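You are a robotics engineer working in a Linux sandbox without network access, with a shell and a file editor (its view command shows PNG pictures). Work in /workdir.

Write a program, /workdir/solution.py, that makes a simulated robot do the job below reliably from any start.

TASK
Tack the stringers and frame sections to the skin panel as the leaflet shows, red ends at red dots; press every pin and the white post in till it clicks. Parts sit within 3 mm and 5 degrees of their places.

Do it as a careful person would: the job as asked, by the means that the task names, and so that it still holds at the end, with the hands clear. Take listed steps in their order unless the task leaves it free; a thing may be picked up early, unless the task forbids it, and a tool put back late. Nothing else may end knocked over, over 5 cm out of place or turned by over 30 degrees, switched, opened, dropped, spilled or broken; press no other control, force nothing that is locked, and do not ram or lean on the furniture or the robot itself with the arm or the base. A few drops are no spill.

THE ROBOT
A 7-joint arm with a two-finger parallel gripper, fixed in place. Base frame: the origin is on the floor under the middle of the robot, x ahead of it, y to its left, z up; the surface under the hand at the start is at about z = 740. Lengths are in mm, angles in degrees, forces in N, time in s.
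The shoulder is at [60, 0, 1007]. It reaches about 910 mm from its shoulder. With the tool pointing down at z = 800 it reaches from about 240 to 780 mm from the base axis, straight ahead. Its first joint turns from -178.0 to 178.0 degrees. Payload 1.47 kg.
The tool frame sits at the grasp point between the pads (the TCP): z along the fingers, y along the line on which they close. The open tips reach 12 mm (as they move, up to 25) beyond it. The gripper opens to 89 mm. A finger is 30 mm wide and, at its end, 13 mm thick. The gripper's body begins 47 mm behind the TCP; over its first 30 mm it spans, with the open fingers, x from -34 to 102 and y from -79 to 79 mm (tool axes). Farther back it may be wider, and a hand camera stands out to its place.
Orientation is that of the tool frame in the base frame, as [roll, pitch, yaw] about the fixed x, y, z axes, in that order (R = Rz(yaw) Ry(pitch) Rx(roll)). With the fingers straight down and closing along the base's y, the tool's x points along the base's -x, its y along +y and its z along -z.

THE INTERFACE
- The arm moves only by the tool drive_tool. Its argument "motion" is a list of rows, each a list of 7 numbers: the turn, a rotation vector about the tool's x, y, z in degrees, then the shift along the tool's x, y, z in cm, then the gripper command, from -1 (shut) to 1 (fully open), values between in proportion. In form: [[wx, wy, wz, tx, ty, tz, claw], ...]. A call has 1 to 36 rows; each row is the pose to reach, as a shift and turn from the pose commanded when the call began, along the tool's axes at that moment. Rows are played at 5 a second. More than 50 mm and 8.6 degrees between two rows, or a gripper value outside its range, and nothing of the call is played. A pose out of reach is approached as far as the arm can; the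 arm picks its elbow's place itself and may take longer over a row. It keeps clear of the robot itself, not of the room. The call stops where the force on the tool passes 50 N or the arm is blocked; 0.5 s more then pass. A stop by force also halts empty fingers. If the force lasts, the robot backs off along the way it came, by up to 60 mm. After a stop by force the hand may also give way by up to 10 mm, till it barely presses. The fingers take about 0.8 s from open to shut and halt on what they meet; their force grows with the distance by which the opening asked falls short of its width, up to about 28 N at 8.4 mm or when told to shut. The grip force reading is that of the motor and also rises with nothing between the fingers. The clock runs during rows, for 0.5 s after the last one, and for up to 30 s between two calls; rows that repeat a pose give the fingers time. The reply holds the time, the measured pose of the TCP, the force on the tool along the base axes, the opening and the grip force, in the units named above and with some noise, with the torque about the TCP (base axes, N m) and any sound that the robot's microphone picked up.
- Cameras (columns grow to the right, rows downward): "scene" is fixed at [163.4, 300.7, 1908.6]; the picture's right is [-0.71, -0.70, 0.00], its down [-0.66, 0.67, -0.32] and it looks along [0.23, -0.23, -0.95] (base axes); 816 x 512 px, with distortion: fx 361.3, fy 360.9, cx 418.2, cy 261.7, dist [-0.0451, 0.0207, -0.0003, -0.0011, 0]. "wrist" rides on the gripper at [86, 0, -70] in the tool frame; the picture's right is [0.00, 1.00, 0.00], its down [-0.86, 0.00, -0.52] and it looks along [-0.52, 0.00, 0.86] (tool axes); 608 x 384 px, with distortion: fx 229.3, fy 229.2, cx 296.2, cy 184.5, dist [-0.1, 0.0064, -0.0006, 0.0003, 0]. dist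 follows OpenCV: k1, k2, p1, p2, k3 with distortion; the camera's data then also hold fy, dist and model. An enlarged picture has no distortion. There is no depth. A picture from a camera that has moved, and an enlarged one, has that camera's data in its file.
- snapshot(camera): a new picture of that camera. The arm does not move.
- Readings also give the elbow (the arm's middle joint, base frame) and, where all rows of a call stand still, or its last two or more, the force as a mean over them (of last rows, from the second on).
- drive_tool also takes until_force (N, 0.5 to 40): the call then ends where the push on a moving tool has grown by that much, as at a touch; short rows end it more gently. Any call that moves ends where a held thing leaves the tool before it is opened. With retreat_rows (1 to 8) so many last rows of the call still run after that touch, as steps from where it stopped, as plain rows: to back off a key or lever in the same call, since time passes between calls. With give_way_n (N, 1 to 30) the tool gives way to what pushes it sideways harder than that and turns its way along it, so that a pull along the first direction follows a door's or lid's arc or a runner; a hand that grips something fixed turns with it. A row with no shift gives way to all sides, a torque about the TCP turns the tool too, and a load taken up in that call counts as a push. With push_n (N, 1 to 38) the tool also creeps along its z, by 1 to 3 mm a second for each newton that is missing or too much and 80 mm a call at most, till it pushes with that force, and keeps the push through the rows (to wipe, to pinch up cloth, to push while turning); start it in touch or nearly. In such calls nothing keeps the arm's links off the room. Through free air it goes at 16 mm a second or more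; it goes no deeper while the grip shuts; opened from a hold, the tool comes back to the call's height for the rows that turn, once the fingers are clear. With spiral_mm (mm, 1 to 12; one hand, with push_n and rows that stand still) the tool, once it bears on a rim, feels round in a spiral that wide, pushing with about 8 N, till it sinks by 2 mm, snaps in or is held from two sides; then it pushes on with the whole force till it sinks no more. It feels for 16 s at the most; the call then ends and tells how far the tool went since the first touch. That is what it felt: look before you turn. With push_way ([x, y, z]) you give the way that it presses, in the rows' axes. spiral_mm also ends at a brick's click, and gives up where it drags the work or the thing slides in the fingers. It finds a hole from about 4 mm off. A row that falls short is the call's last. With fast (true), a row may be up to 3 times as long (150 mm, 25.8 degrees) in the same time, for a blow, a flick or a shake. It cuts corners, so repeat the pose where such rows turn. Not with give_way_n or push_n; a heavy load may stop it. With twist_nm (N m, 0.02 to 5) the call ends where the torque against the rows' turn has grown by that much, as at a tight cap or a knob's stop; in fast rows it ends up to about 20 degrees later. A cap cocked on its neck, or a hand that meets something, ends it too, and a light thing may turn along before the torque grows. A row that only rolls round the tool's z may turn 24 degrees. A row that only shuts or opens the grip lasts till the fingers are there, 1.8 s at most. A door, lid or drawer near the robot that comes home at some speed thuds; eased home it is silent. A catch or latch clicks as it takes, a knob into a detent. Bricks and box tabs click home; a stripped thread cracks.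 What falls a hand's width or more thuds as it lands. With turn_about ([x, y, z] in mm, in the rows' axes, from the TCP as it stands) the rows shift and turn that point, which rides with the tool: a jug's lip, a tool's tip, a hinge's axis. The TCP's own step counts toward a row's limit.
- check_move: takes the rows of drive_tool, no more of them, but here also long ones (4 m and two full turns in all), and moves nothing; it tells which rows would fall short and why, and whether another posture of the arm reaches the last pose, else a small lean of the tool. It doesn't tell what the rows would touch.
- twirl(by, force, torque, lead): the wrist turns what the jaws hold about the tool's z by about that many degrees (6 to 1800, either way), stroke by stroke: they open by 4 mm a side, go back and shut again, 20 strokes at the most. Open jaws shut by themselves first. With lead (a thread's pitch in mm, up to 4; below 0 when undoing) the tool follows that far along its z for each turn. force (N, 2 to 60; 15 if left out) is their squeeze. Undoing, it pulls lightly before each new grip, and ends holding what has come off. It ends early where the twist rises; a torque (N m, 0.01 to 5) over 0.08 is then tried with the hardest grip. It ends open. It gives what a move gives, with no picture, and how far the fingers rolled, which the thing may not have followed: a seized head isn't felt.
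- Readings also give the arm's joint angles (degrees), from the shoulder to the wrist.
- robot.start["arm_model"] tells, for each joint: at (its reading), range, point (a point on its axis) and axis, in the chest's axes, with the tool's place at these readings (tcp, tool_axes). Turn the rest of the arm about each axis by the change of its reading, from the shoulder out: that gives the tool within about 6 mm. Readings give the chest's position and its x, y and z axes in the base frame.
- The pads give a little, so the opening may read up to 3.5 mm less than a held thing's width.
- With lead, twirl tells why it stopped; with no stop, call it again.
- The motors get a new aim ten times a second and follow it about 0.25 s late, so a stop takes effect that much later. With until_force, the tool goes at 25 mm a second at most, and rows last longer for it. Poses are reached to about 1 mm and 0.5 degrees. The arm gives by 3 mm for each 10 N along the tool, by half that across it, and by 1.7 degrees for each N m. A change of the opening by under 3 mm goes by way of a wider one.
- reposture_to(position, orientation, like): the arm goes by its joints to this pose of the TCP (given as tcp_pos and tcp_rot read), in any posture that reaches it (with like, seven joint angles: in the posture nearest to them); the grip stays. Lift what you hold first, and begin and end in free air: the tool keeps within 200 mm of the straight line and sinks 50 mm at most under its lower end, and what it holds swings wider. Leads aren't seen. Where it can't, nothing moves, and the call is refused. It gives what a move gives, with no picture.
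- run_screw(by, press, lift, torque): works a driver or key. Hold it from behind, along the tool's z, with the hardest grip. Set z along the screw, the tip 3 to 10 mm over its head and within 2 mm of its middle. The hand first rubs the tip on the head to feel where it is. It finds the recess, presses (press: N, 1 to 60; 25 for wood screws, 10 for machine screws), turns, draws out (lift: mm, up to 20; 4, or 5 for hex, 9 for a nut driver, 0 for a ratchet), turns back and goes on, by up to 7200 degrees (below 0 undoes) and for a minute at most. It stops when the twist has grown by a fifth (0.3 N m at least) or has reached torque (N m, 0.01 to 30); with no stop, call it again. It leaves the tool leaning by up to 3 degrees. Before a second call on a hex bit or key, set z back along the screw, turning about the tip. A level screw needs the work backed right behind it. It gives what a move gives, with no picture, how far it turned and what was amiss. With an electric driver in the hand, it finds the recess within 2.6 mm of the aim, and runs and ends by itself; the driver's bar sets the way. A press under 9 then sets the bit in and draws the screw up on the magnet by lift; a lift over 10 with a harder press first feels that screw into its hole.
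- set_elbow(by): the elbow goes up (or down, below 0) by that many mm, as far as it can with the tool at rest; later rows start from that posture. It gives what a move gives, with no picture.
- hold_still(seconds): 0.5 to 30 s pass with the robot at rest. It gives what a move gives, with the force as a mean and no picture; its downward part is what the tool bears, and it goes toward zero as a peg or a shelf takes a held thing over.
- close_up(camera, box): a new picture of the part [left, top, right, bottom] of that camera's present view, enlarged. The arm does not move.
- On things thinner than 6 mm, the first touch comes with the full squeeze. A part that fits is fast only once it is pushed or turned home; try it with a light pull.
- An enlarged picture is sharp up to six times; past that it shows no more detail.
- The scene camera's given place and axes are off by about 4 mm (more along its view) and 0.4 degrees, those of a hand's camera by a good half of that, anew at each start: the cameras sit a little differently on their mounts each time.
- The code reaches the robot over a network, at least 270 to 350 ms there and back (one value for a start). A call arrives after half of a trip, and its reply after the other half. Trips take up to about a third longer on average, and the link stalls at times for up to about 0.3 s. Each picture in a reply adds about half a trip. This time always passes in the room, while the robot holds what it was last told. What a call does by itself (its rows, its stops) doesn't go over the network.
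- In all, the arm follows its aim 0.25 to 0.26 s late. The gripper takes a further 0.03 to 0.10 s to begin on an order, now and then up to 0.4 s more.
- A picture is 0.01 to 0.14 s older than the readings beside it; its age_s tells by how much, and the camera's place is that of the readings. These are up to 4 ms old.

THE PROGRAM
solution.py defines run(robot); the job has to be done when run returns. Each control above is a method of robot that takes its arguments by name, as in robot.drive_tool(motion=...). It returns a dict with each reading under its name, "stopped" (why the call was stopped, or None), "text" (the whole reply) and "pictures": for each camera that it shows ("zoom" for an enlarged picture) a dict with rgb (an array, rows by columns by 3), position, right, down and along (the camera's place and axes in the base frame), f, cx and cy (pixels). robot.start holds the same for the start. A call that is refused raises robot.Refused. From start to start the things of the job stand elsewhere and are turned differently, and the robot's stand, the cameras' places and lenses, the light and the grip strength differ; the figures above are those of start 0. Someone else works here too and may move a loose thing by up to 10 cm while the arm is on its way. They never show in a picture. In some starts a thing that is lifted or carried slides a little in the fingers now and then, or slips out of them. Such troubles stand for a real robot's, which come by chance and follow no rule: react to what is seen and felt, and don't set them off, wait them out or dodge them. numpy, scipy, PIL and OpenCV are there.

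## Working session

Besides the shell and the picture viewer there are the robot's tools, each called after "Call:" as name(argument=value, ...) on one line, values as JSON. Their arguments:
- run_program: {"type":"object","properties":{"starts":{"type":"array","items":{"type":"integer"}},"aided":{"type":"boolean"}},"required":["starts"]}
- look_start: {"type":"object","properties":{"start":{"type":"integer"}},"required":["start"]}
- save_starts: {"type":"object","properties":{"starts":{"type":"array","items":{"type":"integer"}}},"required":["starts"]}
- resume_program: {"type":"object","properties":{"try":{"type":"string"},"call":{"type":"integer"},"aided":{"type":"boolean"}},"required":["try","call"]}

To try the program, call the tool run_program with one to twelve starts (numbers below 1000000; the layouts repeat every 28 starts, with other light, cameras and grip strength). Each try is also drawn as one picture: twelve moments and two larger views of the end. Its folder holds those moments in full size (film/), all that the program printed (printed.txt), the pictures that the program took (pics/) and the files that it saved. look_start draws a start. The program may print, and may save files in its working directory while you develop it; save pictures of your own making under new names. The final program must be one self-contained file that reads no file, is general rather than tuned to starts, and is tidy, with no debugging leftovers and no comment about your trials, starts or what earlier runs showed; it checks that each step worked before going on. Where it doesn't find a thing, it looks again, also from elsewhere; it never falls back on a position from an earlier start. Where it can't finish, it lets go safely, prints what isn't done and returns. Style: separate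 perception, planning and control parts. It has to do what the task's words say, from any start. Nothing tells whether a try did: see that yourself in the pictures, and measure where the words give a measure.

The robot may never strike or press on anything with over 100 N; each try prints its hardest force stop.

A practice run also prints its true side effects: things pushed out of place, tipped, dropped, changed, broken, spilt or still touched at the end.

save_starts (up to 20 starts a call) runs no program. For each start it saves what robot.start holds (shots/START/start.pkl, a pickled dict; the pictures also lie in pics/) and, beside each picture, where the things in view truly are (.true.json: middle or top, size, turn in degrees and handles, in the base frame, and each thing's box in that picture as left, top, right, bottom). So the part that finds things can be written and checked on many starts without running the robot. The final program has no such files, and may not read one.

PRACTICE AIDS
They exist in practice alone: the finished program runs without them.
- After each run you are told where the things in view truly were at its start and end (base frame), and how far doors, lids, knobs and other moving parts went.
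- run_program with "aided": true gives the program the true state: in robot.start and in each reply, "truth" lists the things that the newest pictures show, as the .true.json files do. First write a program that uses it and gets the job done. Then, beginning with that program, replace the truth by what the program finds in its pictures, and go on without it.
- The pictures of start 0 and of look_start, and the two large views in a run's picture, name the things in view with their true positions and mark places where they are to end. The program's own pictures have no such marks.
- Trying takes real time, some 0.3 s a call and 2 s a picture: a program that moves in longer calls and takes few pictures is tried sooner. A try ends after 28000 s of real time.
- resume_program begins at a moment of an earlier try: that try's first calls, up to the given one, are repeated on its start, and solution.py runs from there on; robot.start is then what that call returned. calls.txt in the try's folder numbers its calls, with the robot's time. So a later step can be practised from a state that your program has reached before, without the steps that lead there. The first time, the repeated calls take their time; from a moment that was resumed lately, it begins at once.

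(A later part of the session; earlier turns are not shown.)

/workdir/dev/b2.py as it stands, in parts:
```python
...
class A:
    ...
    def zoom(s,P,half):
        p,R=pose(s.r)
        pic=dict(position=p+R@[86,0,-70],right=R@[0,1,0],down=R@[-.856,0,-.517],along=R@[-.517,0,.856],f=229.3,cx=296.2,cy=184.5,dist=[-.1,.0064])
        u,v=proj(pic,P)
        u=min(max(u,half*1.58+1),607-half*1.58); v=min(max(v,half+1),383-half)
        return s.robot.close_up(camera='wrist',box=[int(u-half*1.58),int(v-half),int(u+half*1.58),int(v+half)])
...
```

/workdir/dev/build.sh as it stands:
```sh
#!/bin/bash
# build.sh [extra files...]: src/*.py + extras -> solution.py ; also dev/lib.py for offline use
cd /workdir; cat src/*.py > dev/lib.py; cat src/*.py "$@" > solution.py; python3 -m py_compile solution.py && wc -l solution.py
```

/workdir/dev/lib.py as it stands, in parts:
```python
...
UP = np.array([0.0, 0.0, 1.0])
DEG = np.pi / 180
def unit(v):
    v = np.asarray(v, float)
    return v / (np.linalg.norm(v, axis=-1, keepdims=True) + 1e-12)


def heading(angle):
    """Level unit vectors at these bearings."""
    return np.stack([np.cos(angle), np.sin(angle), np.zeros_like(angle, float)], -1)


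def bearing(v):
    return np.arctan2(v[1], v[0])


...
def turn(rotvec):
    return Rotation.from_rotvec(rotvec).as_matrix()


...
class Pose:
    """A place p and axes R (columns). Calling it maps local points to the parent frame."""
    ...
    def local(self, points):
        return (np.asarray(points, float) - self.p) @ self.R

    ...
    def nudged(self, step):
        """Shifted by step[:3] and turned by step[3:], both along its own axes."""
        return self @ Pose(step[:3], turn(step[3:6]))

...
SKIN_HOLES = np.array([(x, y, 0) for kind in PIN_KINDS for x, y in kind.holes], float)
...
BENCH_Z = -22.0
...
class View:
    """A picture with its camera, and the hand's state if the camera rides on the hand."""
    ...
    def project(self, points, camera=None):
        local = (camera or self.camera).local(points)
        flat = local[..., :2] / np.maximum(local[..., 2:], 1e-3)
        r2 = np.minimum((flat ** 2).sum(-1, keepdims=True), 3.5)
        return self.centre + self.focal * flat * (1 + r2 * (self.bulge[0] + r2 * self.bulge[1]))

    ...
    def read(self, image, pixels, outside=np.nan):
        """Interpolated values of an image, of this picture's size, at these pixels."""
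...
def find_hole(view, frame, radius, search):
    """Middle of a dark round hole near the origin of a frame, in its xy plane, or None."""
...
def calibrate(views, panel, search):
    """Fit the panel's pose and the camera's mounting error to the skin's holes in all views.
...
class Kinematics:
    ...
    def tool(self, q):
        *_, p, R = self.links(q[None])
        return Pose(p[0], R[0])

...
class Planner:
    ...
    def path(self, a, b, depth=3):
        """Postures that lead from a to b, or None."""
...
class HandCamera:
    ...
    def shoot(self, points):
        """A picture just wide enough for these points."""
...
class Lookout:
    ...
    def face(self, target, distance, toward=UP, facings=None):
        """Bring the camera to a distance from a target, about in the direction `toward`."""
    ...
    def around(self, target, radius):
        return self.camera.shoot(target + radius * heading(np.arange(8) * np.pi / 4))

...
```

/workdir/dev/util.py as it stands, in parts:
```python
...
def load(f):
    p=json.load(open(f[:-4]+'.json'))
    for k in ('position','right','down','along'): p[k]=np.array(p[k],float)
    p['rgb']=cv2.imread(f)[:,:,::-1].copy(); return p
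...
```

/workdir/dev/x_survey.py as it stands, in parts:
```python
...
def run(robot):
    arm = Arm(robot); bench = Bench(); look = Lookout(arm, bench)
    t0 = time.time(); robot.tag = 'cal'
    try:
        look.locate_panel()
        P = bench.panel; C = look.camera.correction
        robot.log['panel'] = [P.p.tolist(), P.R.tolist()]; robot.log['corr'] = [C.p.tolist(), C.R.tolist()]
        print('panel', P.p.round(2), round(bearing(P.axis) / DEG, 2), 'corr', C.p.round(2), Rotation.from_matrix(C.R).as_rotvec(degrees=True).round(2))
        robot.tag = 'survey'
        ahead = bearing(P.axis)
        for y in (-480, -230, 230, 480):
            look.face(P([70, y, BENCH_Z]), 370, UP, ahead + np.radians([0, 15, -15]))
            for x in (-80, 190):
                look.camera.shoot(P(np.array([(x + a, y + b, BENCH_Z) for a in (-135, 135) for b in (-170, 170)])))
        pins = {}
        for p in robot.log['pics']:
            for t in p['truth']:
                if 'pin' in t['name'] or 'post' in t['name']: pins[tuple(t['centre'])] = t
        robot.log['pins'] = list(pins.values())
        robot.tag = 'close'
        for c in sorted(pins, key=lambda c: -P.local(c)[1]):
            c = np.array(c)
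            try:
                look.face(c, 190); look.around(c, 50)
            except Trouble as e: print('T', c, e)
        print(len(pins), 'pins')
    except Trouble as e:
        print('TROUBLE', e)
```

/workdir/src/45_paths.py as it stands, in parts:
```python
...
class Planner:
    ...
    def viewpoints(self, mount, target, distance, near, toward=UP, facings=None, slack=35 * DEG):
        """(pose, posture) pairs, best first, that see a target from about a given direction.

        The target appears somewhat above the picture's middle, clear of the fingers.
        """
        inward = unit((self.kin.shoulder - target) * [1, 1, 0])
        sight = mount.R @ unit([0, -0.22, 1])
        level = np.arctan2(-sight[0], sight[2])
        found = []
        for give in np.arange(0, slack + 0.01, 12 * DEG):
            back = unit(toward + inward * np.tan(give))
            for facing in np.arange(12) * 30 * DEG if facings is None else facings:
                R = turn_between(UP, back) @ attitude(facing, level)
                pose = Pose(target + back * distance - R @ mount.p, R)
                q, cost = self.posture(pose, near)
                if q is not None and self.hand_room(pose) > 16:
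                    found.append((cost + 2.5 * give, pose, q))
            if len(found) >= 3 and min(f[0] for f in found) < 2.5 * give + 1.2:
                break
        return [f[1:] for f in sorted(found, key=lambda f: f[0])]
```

View /workdir/pics/sheet.png

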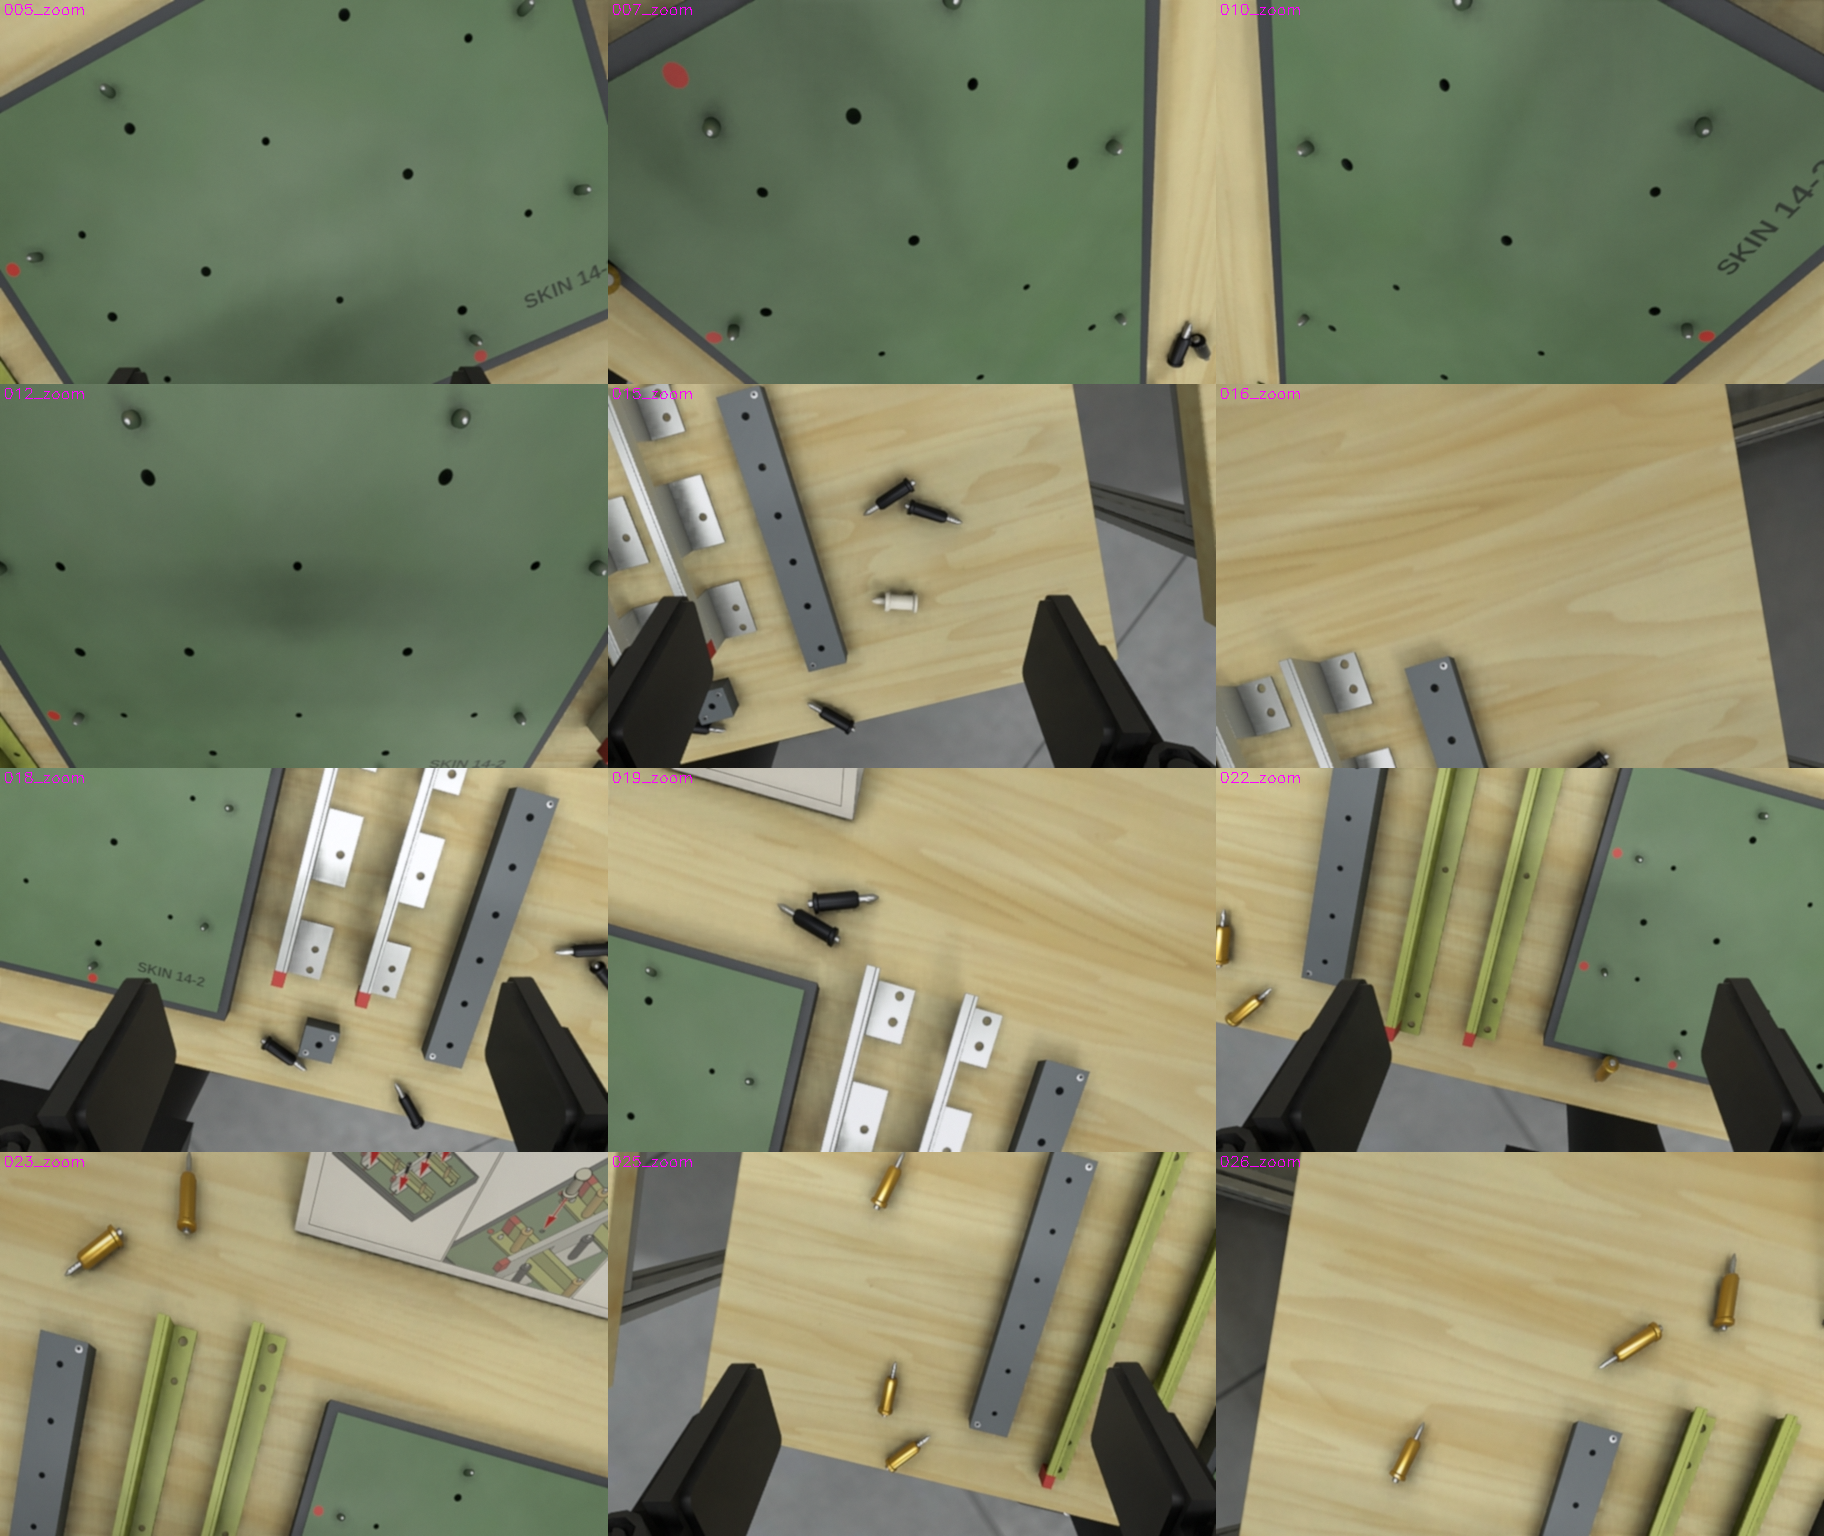

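View /workdir/pics/sheet2.png

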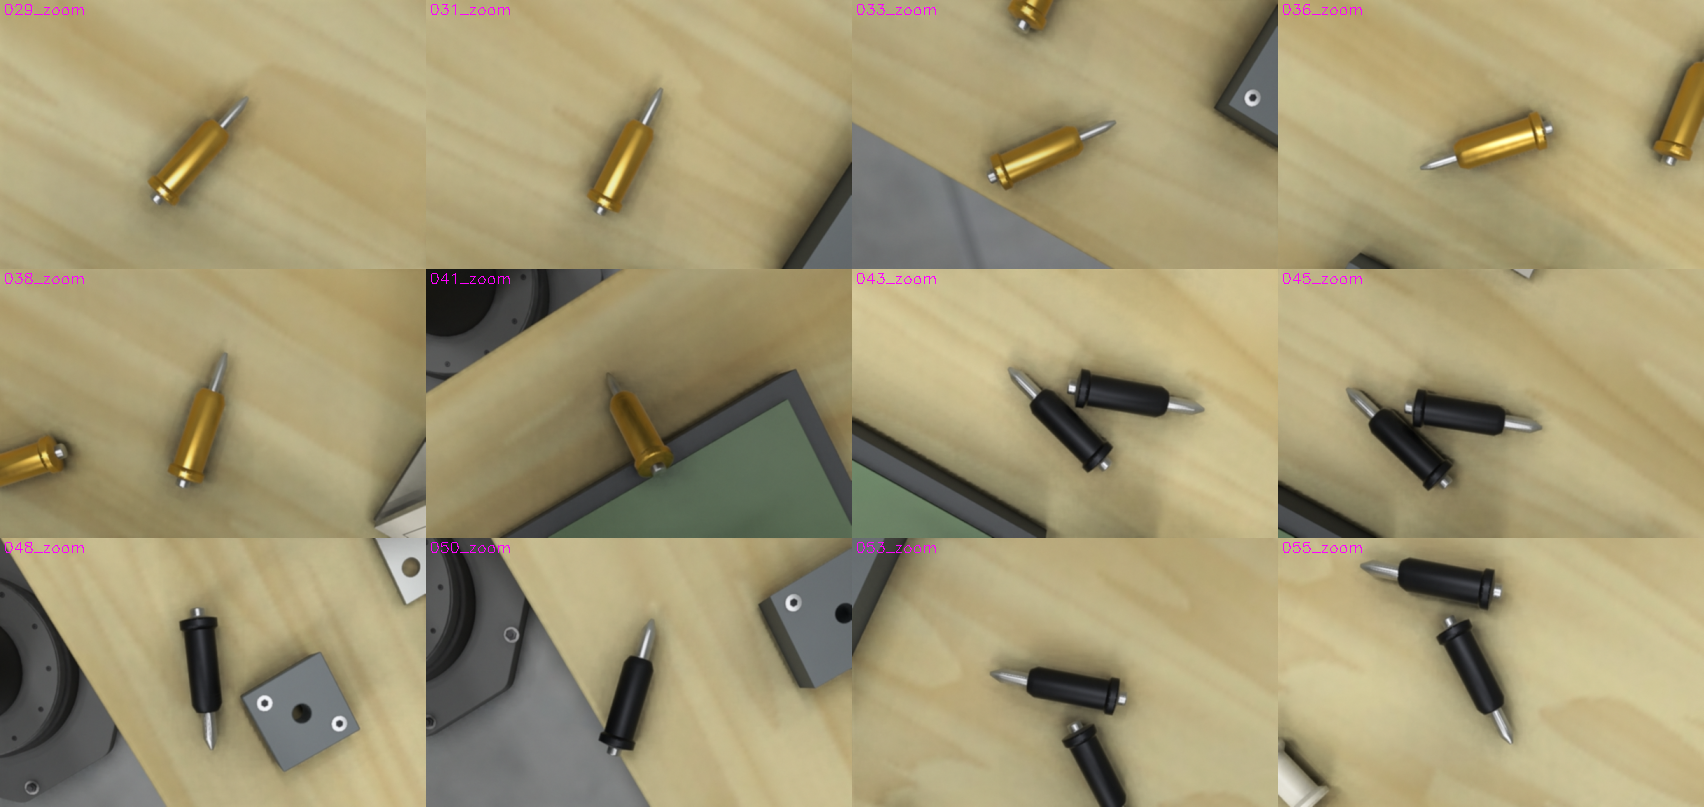

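```bash
cd /workdir && sed -i 's/sight = mount.R @ unit(\[0, -0.22, 1\])/sight = mount.R @ unit([0, -0.3, 1])/' src/45_paths.py && python3 - <<'EOF'
p='dev/x_survey.py'; s=open(p).read()
a=s.index("        for y in (-480"); b=s.index("        pins = {}")
s=s[:a]+'''        for i, y in enumerate((-490, -230, 230, 490)):
            for x in (-85, 195)[::1 if i % 2 else -1]:
                look.face(P([x, y, BENCH_Z]), 370, UP, ahead + np.radians([0, 15, -15]))
                look.camera.shoot(P(np.array([(x + a, y + b, BENCH_Z) for a in (-140, 140) for b in (-190, 190)])))
'''+s[b:]
s=s.replace("look.face(c, 190); look.around(c, 50)","look.face(c, 190, unit(UP + 0.5 * heading(np.float64(c[0] * 7.3)))); look.around(c, 75)")
open(p,'w').write(s)
EOF
dev/build.sh dev/x_log.py dev/x_survey.py
```

```text
1015 solution.py
```

Call:
run_program(starts=[0,2,3,5,6,7,8,10], aided=true)

```text
start 0: the program ran to its end; ended at 85 s after 53 calls; force stops 0; side effects: none; picture: runs/017_start0/film.png
truly, at the start (base frame, mm): stringer middle [451.0, 167.0, 751.0], turned 0.0 degrees; frame section middle [476.0, -309.0, 760.0], turned -90.0 degrees; stringer middle [449.0, 230.0, 751.0], turned 1.0 degrees; frame section middle [476.0, -381.0, 760.0], turned -90.0 degrees; gold tack pin middle [277.0, 263.0, 746.0], turned 118.0 degrees; gold tack pin middle [353.0, 345.0, 746.0], turned 118.0 degrees; gold tack pin middle [303.0, 376.0, 746.0], turned 17.0 degrees; gold tack pin middle [393.0, 411.0, 746.0], turned 22.0 degrees; gold tack pin middle [574.0, 378.0, 746.0], turned -160.0 degrees; gold tack pin middle [262.0, 351.0, 746.0], turned -132.0 degrees; black tack pin middle [375.0, -495.0, 746.0], turned 63.0 degrees; black tack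 pin middle [281.0, -264.0, 746.0], turned -137.0 degrees; black tack pin middle [692.0, -465.0, 746.0], turned 128.0 degrees; black tack pin middle [666.0, -324.0, 746.0], turned 35.0 degrees; black tack pin middle [666.0, -530.0, 746.0], turned 47.0 degrees; black tack pin middle [408.0, -593.0, 746.0], turned 164.0 degrees
truly, at the end (base frame, mm): stringer middle [451.0, 167.0, 751.0], turned 0.0 degrees; frame section middle [476.0, -309.0, 760.0], turned -90.0 degrees; stringer middle [449.0, 230.0, 751.0], turned 1.0 degrees; frame section middle [476.0, -381.0, 760.0], turned -90.0 degrees; gold tack pin middle [277.0, 263.0, 746.0], turned 118.0 degrees; gold tack pin middle [353.0, 345.0, 746.0], turned 118.0 degrees; gold tack pin middle [303.0, 376.0, 746.0], turned 17.0 degrees; gold tack pin middle [393.0, 411.0, 746.0], turned 22.0 degrees; gold tack pin middle [574.0, 378.0, 746.0], turned -160.0 degrees; gold tack pin middle [262.0, 351.0, 746.0], turned -132.0 degrees; black tack pin middle [375.0, -495.0, 746.0], turned 63.0 degrees; black tack pin middle [281.0, -264.0, 746.0], turned -137.0 degrees; black tack pin middle [692.0, -465.0, 746.0], turned 128.0 degrees; black tack pin middle [666.0, -324.0, 746.0], turned 35.0 degrees; black tack pin middle [666.0, -530.0, 746.0], turned 47.0 degrees; black tack pin middle [408.0, -593.0, 746.0], turned 164.0 degrees
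panel [440.58 -73.07 762.62] 0.32 corr [-1.55 -0.62  2.66] [ 0.14  0.4  -0.3 ]
12 pins
wall 132 cpu 3 refused 0

start 2: the program ran to its end; ended at 80 s after 51 calls; force stops 0; side effects: none; picture: runs/017_start2/film.png
truly, at the start (base frame, mm): stringer middle [592.0, 167.0, 751.0], turned 0.0 degrees; frame section middle [617.0, -309.0, 760.0], turned -90.0 degrees; stringer middle [592.0, 232.0, 751.0], turned 0.0 degrees; frame section middle [617.0, -381.0, 760.0], turned -90.0 degrees; gold tack pin middle [810.0, 330.0, 746.0], turned 8.0 degrees; gold tack pin middle [410.0, 294.0, 746.0], turned 83.0 degrees; gold tack pin middle [434.0, 385.0, 746.0], turned -163.0 degrees; gold tack pin middle [403.0, 100.0, 746.0], turned 167.0 degrees; gold tack pin middle [533.0, 393.0, 746.0], turned -92.0 degrees; gold tack pin middle [736.0, 108.0, 746.0], turned 82.0 degrees; black tack pin middle [724.0, -543.0, 746.0], turned 123.0 degrees; black tack pin middle [420.0, -398.0, 746.0], turned -1.0 degrees; black tack pin middle [504.0, -356.0, 746.0], turned 83.0 degrees; black tack pin middle [401.0, -313.0, 746.0], turned 170.0 degrees; black tack pin middle [498.0, -289.0, 746.0], turned -87.0 degrees; black tack pin middle [528.0, -503.0, 746.0], turned 20.0 degrees
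truly, at the end (base frame, mm): stringer middle [592.0, 167.0, 751.0], turned 0.0 degrees; frame section middle [617.0, -309.0, 760.0], turned -90.0 degrees; stringer middle [592.0, 232.0, 751.0], turned 0.0 degrees; frame section middle [617.0, -381.0, 760.0], turned -90.0 degrees; gold tack pin middle [810.0, 330.0, 746.0], turned 8.0 degrees; gold tack pin middle [410.0, 294.0, 746.0], turned 83.0 degrees; gold tack pin middle [434.0, 385.0, 746.0], turned -163.0 degrees; gold tack pin middle [403.0, 100.0, 746.0], turned 167.0 degrees; gold tack pin middle [533.0, 393.0, 746.0], turned -92.0 degrees; gold tack pin middle [736.0, 108.0, 746.0], turned 82.0 degrees; black tack pin middle [724.0, -543.0, 746.0], turned 123.0 degrees; black tack pin middle [420.0, -398.0, 746.0], turned -1.0 degrees; black tack pin middle [504.0, -356.0, 746.0], turned 83.0 degrees; black tack pin middle [401.0, -313.0, 746.0], turned 170.0 degrees; black tack pin middle [498.0, -289.0, 746.0], turned -87.0 degrees; black tack pin middle [528.0, -503.0, 746.0], turned 20.0 degrees
panel [581.57 -73.19 762.38] 0.05 corr [-0.38 -0.72  1.8 ] [0.16 0.17 0.1 ]
12 pins
wall 126 cpu 3 refused 0

start 3: the program ran to its end; ended at 76 s after 51 calls; force stops 0; side effects: none; picture: runs/017_start3/film.png
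truly, at the start (base frame, mm): stringer middle [451.0, 308.0, 751.0], turned 0.0 degrees; frame section middle [476.0, -167.0, 760.0], turned -90.0 degrees; stringer middle [451.0, 373.0, 751.0], turned 0.0 degrees; frame section middle [476.0, -239.0, 760.0], turned -90.0 degrees; gold tack pin middle [670.0, 337.0, 746.0], turned -104.0 degrees; gold tack pin middle [329.0, 549.0, 746.0], turned -29.0 degrees; gold tack pin middle [663.0, 432.0, 746.0], turned 17.0 degrees; gold tack pin middle [270.0, 432.0, 746.0], turned -169.0 degrees; gold tack pin middle [503.0, 556.0, 746.0], turned 87.0 degrees; gold tack pin middle [619.0, 456.0, 746.0], turned -41.0 degrees; black tack pin middle [295.0, -137.0, 746.0], turned 163.0 degrees; black tack pin middle [383.0, -412.0, 746.0], turned 149.0 degrees; black tack pin middle [262.0, -218.0, 746.0], turned -68.0 degrees; black tack pin middle [305.0, -281.0, 746.0], turned 148.0 degrees; black tack pin middle [317.0, -389.0, 746.0], turned 85.0 degrees; black tack pin middle [677.0, -320.0, 746.0], turned -39.0 degrees
truly, at the end (base frame, mm): stringer middle [451.0, 308.0, 751.0], turned 0.0 degrees; frame section middle [476.0, -167.0, 760.0], turned -90.0 degrees; stringer middle [456.0, 403.0, 751.0], turned 1.0 degrees; frame section middle [476.0, -239.0, 760.0], turned -90.0 degrees; gold tack pin middle [670.0, 337.0, 746.0], turned -104.0 degrees; gold tack pin middle [329.0, 549.0, 746.0], turned -29.0 degrees; gold tack pin middle [663.0, 432.0, 746.0], turned 17.0 degrees; gold tack pin middle [270.0, 432.0, 746.0], turned -169.0 degrees; gold tack pin middle [503.0, 556.0, 746.0], turned 87.0 degrees; gold tack pin middle [619.0, 456.0, 746.0], turned -41.0 degrees; black tack pin middle [295.0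, -137.0, 746.0], turned 163.0 degrees; black tack pin middle [383.0, -412.0, 746.0], turned 149.0 degrees; black tack pin middle [262.0, -218.0, 746.0], turned -68.0 degrees; black tack pin middle [305.0, -281.0, 746.0], turned 148.0 degrees; black tack pin middle [317.0, -389.0, 746.0], turned 85.0 degrees; black tack pin middle [677.0, -320.0, 746.0], turned -39.0 degrees
panel [441.26  68.54 762.13] -0.19 corr [-0.13  0.53 -1.05] [-0.   -0.22  0.08]
12 pins
wall 130 cpu 3 refused 0

start 5: the program ran to its end; ended at 88 s after 50 calls; force stops 0; side effects: none; picture: runs/017_start5/film.png
truly, at the start (base frame, mm): stringer middle [486.0, 343.0, 751.0], turned 0.0 degrees; frame section middle [511.0, -132.0, 760.0], turned -90.0 degrees; stringer middle [486.0, 408.0, 751.0], turned 0.0 degrees; frame section middle [511.0, -204.0, 760.0], turned -90.0 degrees; gold tack pin middle [338.0, 531.0, 746.0], turned -130.0 degrees; gold tack pin middle [300.0, 199.0, 746.0], turned -28.0 degrees; gold tack pin middle [307.0, 424.0, 746.0], turned -33.0 degrees; gold tack pin middle [389.0, 608.0, 746.0], turned -79.0 degrees; gold tack pin middle [569.0, 535.0, 746.0], turned 134.0 degrees; gold tack pin middle [446.0, 600.0, 746.0], turned 121.0 degrees; black tack pin middle [464.0, -357.0, 746.0], turned -52.0 degrees; black tack pin middle [288.0, -46.0, 746.0], turned -173.0 degrees; black tack pin middle [572.0, -327.0, 746.0], turned 48.0 degrees; black tack pin middle [706.0, -303.0, 746.0], turned 145.0 degrees; black tack pin middle [651.0, -168.0, 746.0], turned 94.0 degrees; black tack pin middle [695.0, -231.0, 746.0], turned -99.0 degrees
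truly, at the end (base frame, mm): stringer middle [486.0, 343.0, 751.0], turned 0.0 degrees; frame section middle [511.0, -132.0, 760.0], turned -90.0 degrees; stringer middle [486.0, 408.0, 751.0], turned 0.0 degrees; frame section middle [511.0, -204.0, 760.0], turned -90.0 degrees; gold tack pin middle [338.0, 531.0, 746.0], turned -130.0 degrees; gold tack pin middle [300.0, 199.0, 746.0], turned -28.0 degrees; gold tack pin middle [307.0, 424.0, 746.0], turned -33.0 degrees; gold tack pin middle [389.0, 608.0, 746.0], turned -79.0 degrees; gold tack pin middle [569.0, 535.0, 746.0], turned 134.0 degrees; gold tack pin middle [446.0, 600.0, 746.0], turned 121.0 degrees; black tack pin middle [464.0, -357.0, 746.0], turned -52.0 degrees; black tack pin middle [572.0, -327.0, 746.0], turned 48.0 degrees; black tack pin middle [706.0, -303.0, 746.0], turned 145.0 degrees; black tack pin middle [651.0, -168.0, 746.0], turned 94.0 degrees; black tack pin middle [695.0, -231.0, 746.0], turned -99.0 degrees; white cable post middle [645.0, -255.0, 749.0], turned 176.0 degrees
panel [476.4  103.22 762.47] 0.08 corr [-0.5   0.18 -0.21] [-0.09  0.08 -0.04]
12 pins
wall 132 cpu 3 refused 0

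start 6: the program ran to its end; ended at 86 s after 52 calls; force stops 0; side effects: none; picture: runs/017_start6/film.png
truly, at the start (base frame, mm): stringer middle [251.0, 487.0, 751.0], turned 45.0 degrees; frame section middle [605.0, 168.0, 760.0], turned -45.0 degrees; stringer middle [205.0, 533.0, 751.0], turned 45.0 degrees; frame section middle [656.0, 117.0, 760.0], turned -45.0 degrees; gold tack pin middle [46.0, 537.0, 746.0], turned 172.0 degrees; gold tack pin middle [195.0, 772.0, 746.0], turned 180.0 degrees; gold tack pin middle [278.0, 749.0, 746.0], turned -143.0 degrees; gold tack pin middle [156.0, 597.0, 768.0], turned -45.0 degrees; gold tack pin middle [15.0, 620.0, 746.0], turned 58.0 degrees; black tack pin middle [427.0, 86.0, 746.0], turned -140.0 degrees; black tack pin middle [913.0, 161.0, 746.0], turned -108.0 degrees; black tack pin middle [657.0, -106.0, 746.0], turned -156.0 degrees; black tack pin middle [324.0, 146.0, 746.0], turned -101.0 degrees; black tack pin middle [728.0, -68.0, 746.0], turned 80.0 degrees; black tack pin middle [710.0, 299.0, 746.0], turned -88.0 degrees; white cable post middle [444.0, 22.0, 749.0], turned 69.0 degrees
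truly, at the end (base frame, mm): stringer middle [251.0, 487.0, 751.0], turned 45.0 degrees; frame section middle [605.0, 168.0, 760.0], turned -45.0 degrees; stringer middle [205.0, 533.0, 751.0], turned 45.0 degrees; frame section middle [656.0, 117.0, 760.0], turned -45.0 degrees; gold tack pin middle [46.0, 537.0, 746.0], turned 172.0 degrees; gold tack pin middle [195.0, 772.0, 746.0], turned 180.0 degrees; gold tack pin middle [278.0, 749.0, 746.0], turned -143.0 degrees; gold tack pin middle [156.0, 597.0, 768.0], turned -45.0 degrees; gold tack pin middle [15.0, 620.0, 746.0], turned 58.0 degrees; gold tack pin middle [190.0, 335.0, 746.0], turned -146.0 degrees; black tack pin middle [427.0, 86.0, 746.0], turned -140.0 degrees; black tack pin middle [913.0, 161.0, 746.0], turned -108.0 degrees; black tack pin middle [657.0, -106.0, 746.0], turned -156.0 degrees; black tack pin middle [324.0, 146.0, 746.0], turned -101.0 degrees; black tack pin middle [728.0, -68.0, 746.0], turned 80.0 degrees; black tack pin middle [710.0, 299.0, 746.0], turned -88.0 degrees
panel [413.04 309.99 762.8 ] 44.96 corr [-0.77  0.11  0.22] [ 0.11 -0.09  0.26]
13 pins
wall 125 cpu 3 refused 0

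start 7: the program ran to its end; ended at 77 s after 52 calls; force stops 0; side effects: none; picture: runs/017_start7/film.png
truly, at the start (base frame, mm): stringer middle [486.0, 273.0, 751.0], turned 0.0 degrees; frame section middle [511.0, -203.0, 760.0], turned -90.0 degrees; stringer middle [474.0, 342.0, 751.0], turned 0.0 degrees; frame section middle [511.0, -275.0, 760.0], turned -90.0 degrees; gold tack pin middle [328.0, 155.0, 756.0], turned -63.0 degrees; gold tack pin middle [366.0, 515.0, 746.0], turned -88.0 degrees; gold tack pin middle [721.0, 354.0, 746.0], turned -79.0 degrees; gold tack pin middle [308.0, 482.0, 746.0], turned -127.0 degrees; gold tack pin middle [663.0, 414.0, 746.0], turned 47.0 degrees; gold tack pin middle [546.0, 557.0, 746.0], turned -103.0 degrees; black tack pin middle [485.0, -444.0, 746.0], turned 19.0 degrees; black tack pin middle [651.0, -130.0, 746.0], turned 163.0 degrees; black tack pin middle [316.0, -211.0, 746.0], turned 156.0 degrees; black tack pin middle [461.0, -480.0, 746.0], turned 147.0 degrees; black tack pin middle [673.0, -155.0, 746.0], turned -159.0 degrees; black tack pin middle [295.0, -336.0, 746.0], turned -47.0 degrees
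truly, at the end (base frame, mm): stringer middle [486.0, 273.0, 751.0], turned 0.0 degrees; frame section middle [511.0, -203.0, 760.0], turned -90.0 degrees; stringer middle [468.0, 371.0, 751.0], turned 1.0 degrees; frame section middle [511.0, -275.0, 760.0], turned -90.0 degrees; gold tack pin middle [328.0, 155.0, 756.0], turned -63.0 degrees; gold tack pin middle [366.0, 515.0, 746.0], turned -88.0 degrees; gold tack pin middle [721.0, 354.0, 746.0], turned -79.0 degrees; gold tack pin middle [308.0, 482.0, 746.0], turned -127.0 degrees; gold tack pin middle [663.0, 414.0, 746.0], turned 47.0 degrees; gold tack pin middle [546.0, 557.0, 746.0], turned -103.0 degrees; black tack pin middle [485.0, -444.0, 746.0], turned 19.0 degrees; black tack pin middle [651.0, -130.0, 746.0], turned 163.0 degrees; black tack pin middle [316.0, -211.0, 746.0], turned 156.0 degrees; black tack pin middle [461.0, -480.0, 746.0], turned 147.0 degrees; black tack pin middle [673.0, -155.0, 746.0], turned -159.0 degrees; black tack pin middle [295.0, -336.0, 746.0], turned -47.0 degrees
panel [475.34  32.52 762.81] 0.2 corr [ 2.5   0.49 -4.94] [ 0.19  0.07 -0.06]
12 pins
wall 121 cpu 3 refused 0

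start 8: the program ran to its end; ended at 80 s after 51 calls; force stops 0; side effects: none; picture: runs/017_start8/film.png
truly, at the start (base frame, mm): stringer middle [486.0, 131.0, 751.0], turned 0.0 degrees; frame section middle [511.0, -344.0, 760.0], turned -90.0 degrees; stringer middle [486.0, 196.0, 751.0], turned 0.0 degrees; frame section middle [511.0, -416.0, 760.0], turned -90.0 degrees; gold tack pin middle [315.0, 289.0, 746.0], turned 140.0 degrees; gold tack pin middle [290.0, 247.0, 746.0], turned 28.0 degrees; gold tack pin middle [401.0, 329.0, 746.0], turned -49.0 degrees; gold tack pin middle [632.0, 274.0, 746.0], turned -64.0 degrees; gold tack pin middle [367.0, 358.0, 746.0], turned -90.0 degrees; gold tack pin middle [332.0, 341.0, 746.0], turned 52.0 degrees; black tack pin middle [682.0, -504.0, 746.0], turned -19.0 degrees; black tack pin middle [733.0, -411.0, 746.0], turned 149.0 degrees; black tack pin middle [306.0, -511.0, 746.0], turned 130.0 degrees; black tack pin middle [379.0, -607.0, 746.0], turned 162.0 degrees; black tack pin middle [345.0, -460.0, 746.0], turned -110.0 degrees; black tack pin middle [487.0, -591.0, 746.0], turned 94.0 degrees
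truly, at the end (base frame, mm): stringer middle [486.0, 131.0, 751.0], turned 0.0 degrees; frame section middle [511.0, -344.0, 760.0], turned -90.0 degrees; stringer middle [486.0, 196.0, 751.0], turned 0.0 degrees; frame section middle [511.0, -416.0, 760.0], turned -90.0 degrees; gold tack pin middle [315.0, 289.0, 746.0], turned 140.0 degrees; gold tack pin middle [290.0, 247.0, 746.0], turned 28.0 degrees; gold tack pin middle [401.0, 329.0, 746.0], turned -49.0 degrees; gold tack pin middle [632.0, 274.0, 746.0], turned -64.0 degrees; gold tack pin middle [367.0, 358.0, 746.0], turned -90.0 degrees; gold tack pin middle [332.0, 341.0, 746.0], turned 52.0 degrees; black tack pin middle [682.0, -504.0, 746.0], turned -19.0 degrees; black tack pin middle [733.0, -411.0, 746.0], turned 149.0 degrees; black tack pin middle [306.0, -511.0, 746.0], turned 130.0 degrees; black tack pin middle [379.0, -607.0, 746.0], turned 162.0 degrees; black tack pin middle [345.0, -460.0, 746.0], turned -110.0 degrees; black tack pin middle [487.0, -591.0, 746.0], turned 94.0 degrees
panel [ 475.64 -108.96  762.92] -0.19 corr [ 0.61  2.75 -6.16] [ 0.16 -0.12  0.31]
12 pins
wall 122 cpu 3 refused 0

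start 10: the program ran to its end; ended at 78 s after 50 calls; force stops 0; side effects: none; picture: runs/017_start10/film.png
truly, at the start (base frame, mm): stringer middle [251.0, 487.0, 751.0], turned 45.0 degrees; frame section middle [605.0, 168.0, 760.0], turned -45.0 degrees; stringer middle [205.0, 533.0, 751.0], turned 45.0 degrees; frame section middle [656.0, 117.0, 760.0], turned -45.0 degrees; gold tack pin middle [-53.0, 559.0, 746.0], turned -97.0 degrees; gold tack pin middle [316.0, 704.0, 746.0], turned 110.0 degrees; gold tack pin middle [46.0, 615.0, 746.0], turned -43.0 degrees; gold tack pin middle [54.0, 450.0, 746.0], turned -37.0 degrees; gold tack pin middle [306.0, 764.0, 746.0], turned -129.0 degrees; gold tack pin middle [174.0, 773.0, 746.0], turned 59.0 degrees; black tack pin middle [670.0, -106.0, 746.0], turned -105.0 degrees; black tack pin middle [474.0, 36.0, 746.0], turned 115.0 degrees; black tack pin middle [742.0, 248.0, 746.0], turned -99.0 degrees; black tack pin middle [469.0, -11.0, 746.0], turned 17.0 degrees; black tack pin middle [810.0, 299.0, 746.0], turned -145.0 degrees; black tack pin middle [654.0, 298.0, 746.0], turned -147.0 degrees
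truly, at the end (base frame, mm): stringer middle [251.0, 487.0, 751.0], turned 45.0 degrees; frame section middle [605.0, 168.0, 760.0], turned -45.0 degrees; stringer middle [205.0, 533.0, 751.0], turned 45.0 degrees; frame section middle [656.0, 117.0, 760.0], turned -45.0 degrees; gold tack pin middle [-53.0, 559.0, 746.0], turned -97.0 degrees; gold tack pin middle [316.0, 704.0, 746.0], turned 110.0 degrees; gold tack pin middle [46.0, 615.0, 746.0], turned -43.0 degrees; gold tack pin middle [54.0, 450.0, 746.0], turned -37.0 degrees; gold tack pin middle [306.0, 764.0, 746.0], turned -129.0 degrees; gold tack pin middle [174.0, 773.0, 746.0], turned 59.0 degrees; black tack pin middle [670.0, -106.0, 746.0], turned -105.0 degrees; black tack pin middle [474.0, 36.0, 746.0], turned 115.0 degrees; black tack pin middle [742.0, 248.0, 746.0], turned -99.0 degrees; black tack pin middle [469.0, -11.0, 746.0], turned 17.0 degrees; black tack pin middle [810.0, 299.0, 746.0], turned -145.0 degrees; black tack pin middle [654.0, 298.0, 746.0], turned -147.0 degrees
panel [412.28 310.61 762.33] 45.15 corr [-0.73  0.87  1.71] [-0.07  0.28 -0.22]
12 pins
wall 119 cpu 3 refused 0
```

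```bash
cd /workdir
cat >> dev/util.py <<'EOF'
def views(run):
    """list of (tag, View) of a logged run, panel, log"""
    from lib import Pose,View
    d=sorted(glob.glob('/workdir/runs/'+run))[-1]; L=json.load(open(d+'/log.json'))
    C=Pose(*L['corr']) if 'corr' in L else None; out=[]
    fs=sorted(glob.glob(d+'/pics/*zoom.png'),key=lambda f:int(f.split('/')[-1].split('_')[0]))
    for f,m in zip(fs,L['pics']):
        v=View(load(f),C,Pose(m['pos'],Rot.from_euler('xyz',m['rot'],degrees=True).as_matrix()),m['gap']); v.tag=m['tag']; v.file=f; v.n=m['n']; out.append(v)
    return out,(Pose(*L['panel']) if 'panel' in L else None),L
EOF
cat > dev/t1.py <<'EOF'
import sys; sys.path.insert(0,'dev')
from lib import *; from util import *
np.set_printoptions(precision=2,suppress=True,linewidth=200)
for r in ['016_start7']+[f'017_start{s}' for s in (7,0,8)]:
    V,P,L=views(r); print(r,P.p,bearing(P.axis)/DEG)
    for v in V[1:13]:
        e=[(h,find_hole(v,P@Pose(h),2.6,4)) for h in SKIN_HOLES]
        e=np.array([P.local(s)-h for h,s in e if s is not None])
        if len(e): print('  ',v.tag,len(e),e.mean(0)[:2],e.std(0)[:2],P.local(v.camera.p).round(), round(bearing(v.tool.axis)/DEG))
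    for sel in (V[1:5],V[1:13]):
        p,c,e=calibrate(sel,P,4); print('   ->',p.p,round(bearing(p.axis)/DEG,2),c.p,Rotation.from_matrix(c.R).as_rotvec(degrees=True),round(e,3))
EOF
python3 dev/t1.py
```

```text
016_start7 [475.39  32.43 762.55] 0.12242312471546078
   cal 12 [ 0.11 -0.01] [0.23 0.16] [  3.  -2. 229.] -25
   cal 10 [-0.1  -0.18] [0.1  0.19] [  6. 186. 188.] 66
   cal 9 [-0.11 -0.01] [0.12 0.2 ] [   1. -187.  187.] -66
   cal 13 [ 0.11 -0.04] [0.1  0.08] [122.  -3. 196.] 0
   survey 5 [-0.76 -0.37] [0.03 0.04] [  70. -233.  353.] 15
   survey 3 [-0.84 -0.36] [0.05 0.04] [  70. -233.  353.] 15
   survey 7 [ 0.61 -0.49] [0.06 0.06] [ 70. 227. 353.] 15
   survey 2 [ 0.61 -0.35] [0.06 0.02] [ 70. 227. 353.] 15
   -> [475.39  32.43 762.55] 0.12 [ 2.53  0.14 -4.83] [0.15 0.03 0.01] 0.078
   -> [475.37  32.31 762.54] -0.06 [ 2.97  0.24 -4.74] [ 0.18 -0.07  0.18] 0.062
017_start7 [475.34  32.52 762.81] 0.20266081222722615
   cal 12 [0.06 0.09] [0.08 0.07] [  1.   1. 229.] -25
   cal 10 [-0.07 -0.16] [0.1  0.18] [  4. 189. 188.] 65
   cal 9 [-0.06 -0.15] [0.14 0.25] [  -1. -184.  187.] -65
   cal 13 [ 0.05 -0.06] [0.09 0.08] [120.   1. 196.] 0
   survey 5 [-1.12  0.1 ] [0.04 0.1 ] [ -85. -232.  353.] 15
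   survey 4 [-1.42 -0.73] [0.04 0.05] [ 195. -233.  353.] 15
   survey 2 [ 0.71 -1.11] [0.04 0.  ] [195. 227. 353.] 15
   survey 6 [0.89 0.46] [0.04 0.04] [-86. 227. 353.] -15
   -> [475.34  32.52 762.81] 0.2 [ 2.5   0.49 -4.94] [ 0.19  0.07 -0.06] 0.081
   -> [475.34  32.36 762.74] -0.03 [ 2.78  0.65 -4.78] [ 0.25 -0.02  0.17] 0.086
017_start0 [440.58 -73.07 762.62] 0.32270568613763284
   cal 11 [-0.22  0.04] [0.41 0.19] [  1.   1. 222.] 25
   cal 10 [0.15 0.38] [0.11 0.14] [  2. 183. 182.] 65
   cal 9 [0.1  0.04] [0.06 0.05] [   1. -181.  182.] -65
   cal 13 [-0.1  -0.07] [0.05 0.05] [115.   1. 190.] 0
   survey 5 [-1.06  0.37] [0.03 0.09] [ -86. -230.  345.] 15
   survey 1 [-0.92 -1.35] [0. 0.] [ 194. -229.  346.] 0
   survey 2 [ 1.5  -1.31] [0.05 0.04] [195. 229. 345.] 15
   survey 6 [1.48 0.34] [0.06 0.13] [-85. 231. 346.] -15
   -> [440.58 -73.07 762.64] 0.3 [-1.5  -0.63  2.64] [ 0.13  0.38 -0.28] 0.094
   -> [440.56 -73.2  762.7 ] 0.02 [-0.97 -0.7   2.53] [ 0.09  0.23 -0.04] 0.088
017_start8 [ 475.64 -108.96  762.92] -0.18668543593612671
   cal 12 [-0.11  0.07] [0.15 0.11] [ -1.  -1. 231.] 25
   cal 10 [ 0.04 -0.03] [0.07 0.11] [ -1. 187. 190.] 65
   cal 7 [-0.04 -0.08] [0.12 0.16] [  -1. -186.  190.] -90
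   cal 10 [ 0.04 -0.07] [0.09 0.08] [116.   0. 199.] -25
   survey 5 [ 0.59 -0.03] [0.06 0.1 ] [ -85. -232.  355.] 15
   survey 1 [0.16 0.82] [0. 0.] [ 194. -231.  354.] 0
   survey 3 [-1.    0.69] [0.11 0.09] [194. 226. 355.] 15
   survey 6 [-0.85  0.21] [0.06 0.07] [-86. 229. 354.] -15
   -> [ 475.63 -108.96  762.91] -0.18 [ 0.63  2.79 -6.17] [ 0.17 -0.12  0.31] 0.07
   -> [ 475.65 -108.87  762.83] 0.0 [-0.02  3.   -5.99] [0.24 0.04 0.19] 0.077
```

```bash
cd /workdir && cat > dev/t1.py <<'EOF'
import sys; sys.path.insert(0,'dev')
from lib import *; from util import *
np.set_printoptions(precision=2,suppress=True,linewidth=200)
for r in ['016_start7']+[f'017_start{s}' for s in (7,0,8,2,3,5,6,10)]:
    V,P,L=views(r); S=[]
    for v in V[1:]:
        e=[(h,find_hole(v,P@Pose(h),2.6,4)) for h in SKIN_HOLES]
        e=[(h,v.project(s)) for h,s in e if s is not None]
        if len(e)>1: S.append((v,*map(np.array,zip(*e))))
    def err(x,parts=False):
        pose=P.nudged(np.r_[x[:3],0,0,x[3]/200]); c=Pose(x[4:7],turn(x[7:10]/200)); o=[]
        for v,h,px in S:
            l=(v.given@c).local(pose(h)); f=l[:,:2]/l[:,2:]
            if len(x)>10: f=f*(1+x[10]/100+x[11]/100*(f**2).sum(1)[:,None])*[1,1+x[12]/100]
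            o.append(((v.centre+v.focal*f-px)*l[:,2:]/v.focal))
        return o if parts else np.concatenate(o).ravel()
    for n in (10,13):
        s=least_squares(err,np.zeros(n),loss='soft_l1',f_scale=.2); print(r,n,'rms',round(np.sqrt((s.fun**2).mean()),3),'yaw',round((bearing(P.axis)+s.x[3]/200)/DEG,2),'z',round(P.p[2]+s.x[2],2),s.x[4:],np.array([np.sqrt((e**2).mean()) for e in err(s.x,True)]))
EOF
python3 dev/t1.py; grep -h "" runs/017_start0/pics/00[0-6]_*.json | cut -c1-400
```

```text
016_start7 10 rms 0.138 yaw -0.06 z 762.55 [ 2.98  0.29 -4.77  0.66 -0.26  0.61] [0.19 0.13 0.17 0.14 0.05 0.05 0.06 0.05]
016_start7 13 rms 0.135 yaw -0.06 z 762.52 [ 3.01  0.33 -4.99  0.69 -0.28  0.6   0.04  0.17 -0.02] [0.18 0.14 0.15 0.14 0.05 0.06 0.05 0.06]
017_start7 10 rms 0.14 yaw -0.04 z 762.6 [ 2.77  0.46 -4.73  0.79 -0.07  0.6 ] [0.09 0.11 0.2  0.15 0.13 0.19 0.1  0.06 0.23]
017_start7 13 rms 0.134 yaw -0.04 z 762.51 [ 2.79  0.47 -5.07  0.86 -0.08  0.59  0.15 -0.01  0.06] [0.11 0.12 0.19 0.14 0.11 0.14 0.08 0.06 0.17]
017_start0 10 rms 0.235 yaw 0.01 z 762.64 [-1.   -0.76  2.58  0.31  0.79 -0.09] [0.42 0.19 0.13 0.2  0.07 0.18 0.09]
017_start0 13 rms 0.23 yaw 0.01 z 762.6 [-1.02 -0.89  2.59  0.25  0.8  -0.09  0.07 -0.14  0.04] [0.41 0.18 0.13 0.2  0.06 0.17 0.1 ]
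017_start8 10 rms 0.126 yaw 0.0 z 762.81 [ 0.01  3.01 -5.97  0.83  0.14  0.66] [0.17 0.12 0.14 0.1  0.11 0.13 0.07]
017_start8 13 rms 0.12 yaw 0.01 z 762.73 [-0.06  3.04 -6.29  0.9   0.18  0.66  0.16 -0.    0.04] [0.16 0.12 0.13 0.1  0.1  0.05 0.06]
017_start2 10 rms 0.25 yaw 0.01 z 762.33 [-0.53 -0.65  1.86  0.67  0.69  0.57] [0.5  0.18 0.09 0.1  0.15 0.13 0.1  0.02]
017_start2 13 rms 0.24 yaw 0.01 z 762.32 [-0.54 -0.65  1.81  0.64  0.7   0.57  0.08 -0.09 -0.07] [0.48 0.17 0.1  0.1  0.12 0.08 0.07 0.05]
017_start3 10 rms 0.153 yaw -0.03 z 762.33 [-0.71  0.55 -1.14 -0.14 -0.26 -0.12] [0.16 0.08 0.17 0.06 0.14 0.39 0.07 0.08]
017_start3 13 rms 0.134 yaw -0.02 z 762.22 [-0.73  0.6  -1.61 -0.04 -0.23 -0.13  0.25  0.    0.02] [0.14 0.09 0.17 0.07 0.17 0.25 0.18 0.06]
017_start5 10 rms 0.122 yaw -0.02 z 762.53 [-0.18  0.13 -0.29 -0.4   0.01  0.09] [0.07 0.17 0.15 0.14 0.04 0.2  0.04]
017_start5 13 rms 0.119 yaw -0.02 z 762.58 [-0.2   0.21 -0.27 -0.4   0.02  0.08 -0.04  0.05 -0.07] [0.06 0.17 0.15 0.13 0.05 0.19 0.03]
017_start6 10 rms 0.164 yaw 45.03 z 762.86 [-1.02 -0.21  0.18  0.07 -0.07  0.75] [0.14 0.12 0.26 0.11 0.1  0.39 0.04 0.07]
017_start6 13 rms 0.151 yaw 45.04 z 762.74 [-1.02 -0.29 -0.22  0.1  -0.06  0.74  0.25 -0.1   0.07] [0.13 0.1  0.28 0.1  0.07 0.25 0.1  0.05]
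017_start10 10 rms 0.235 yaw 45.04 z 762.42 [-1.04  0.51  1.5  -0.66  1.16 -0.31] [0.22 0.12 0.08 0.3  0.08 0.6  0.25 0.11]
017_start10 13 rms 0.226 yaw 45.04 z 762.4 [-1.04  0.4   1.38 -0.71  1.16 -0.32  0.14 -0.17  0.04] [0.21 0.13 0.09 0.25 0.08 0.63 0.19 0.11]
{"position": [163.4, 300.7, 1908.6], "right": [-0.7129, -0.7012, 0.0], "down": [-0.6638, 0.6749, -0.3223], "along": [0.226, -0.2298, -0.9466], "f": 361.3, "cx": 418.2, "cy": 261.7, "fy": 360.9, "dist": [-0.0451, 0.0207, -0.0003, -0.0011, 0], "model": "radial", "age_s": 0.055}
{"position": [219.1, -340.3, 1131.7], "right": [-0.0001, 1.0, 0.0012], "down": [0.8561, -0.0006, 0.5168], "along": [0.5168, 0.001, -0.8561], "f": 229.3, "cx": 296.2, "cy": 184.5, "fy": 229.2, "dist": [-0.1, 0.0064, -0.0006, 0.0003, 0], "model": "radial", "age_s": 0.028}
{"position": [435.9, -75.6, 1162.4], "right": [-0.8646, 0.5025, -0.0014], "down": [0.4807, 0.8279, 0.2889], "along": [0.1463, 0.2491, -0.9574], "f": 217.0, "cx": 320.6, "cy": 239.3, "age_s": 0.055}
{"position": [442.0, -73.4, 987.3], "right": [0.4231, -0.9061, -0.0024], "down": [-0.8673, -0.4057, 0.2885], "along": [-0.2623, -0.1199, -0.9574], "f": 364.5, "cx": 302.6, "cy": 336.5, "age_s": 0.024}
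```

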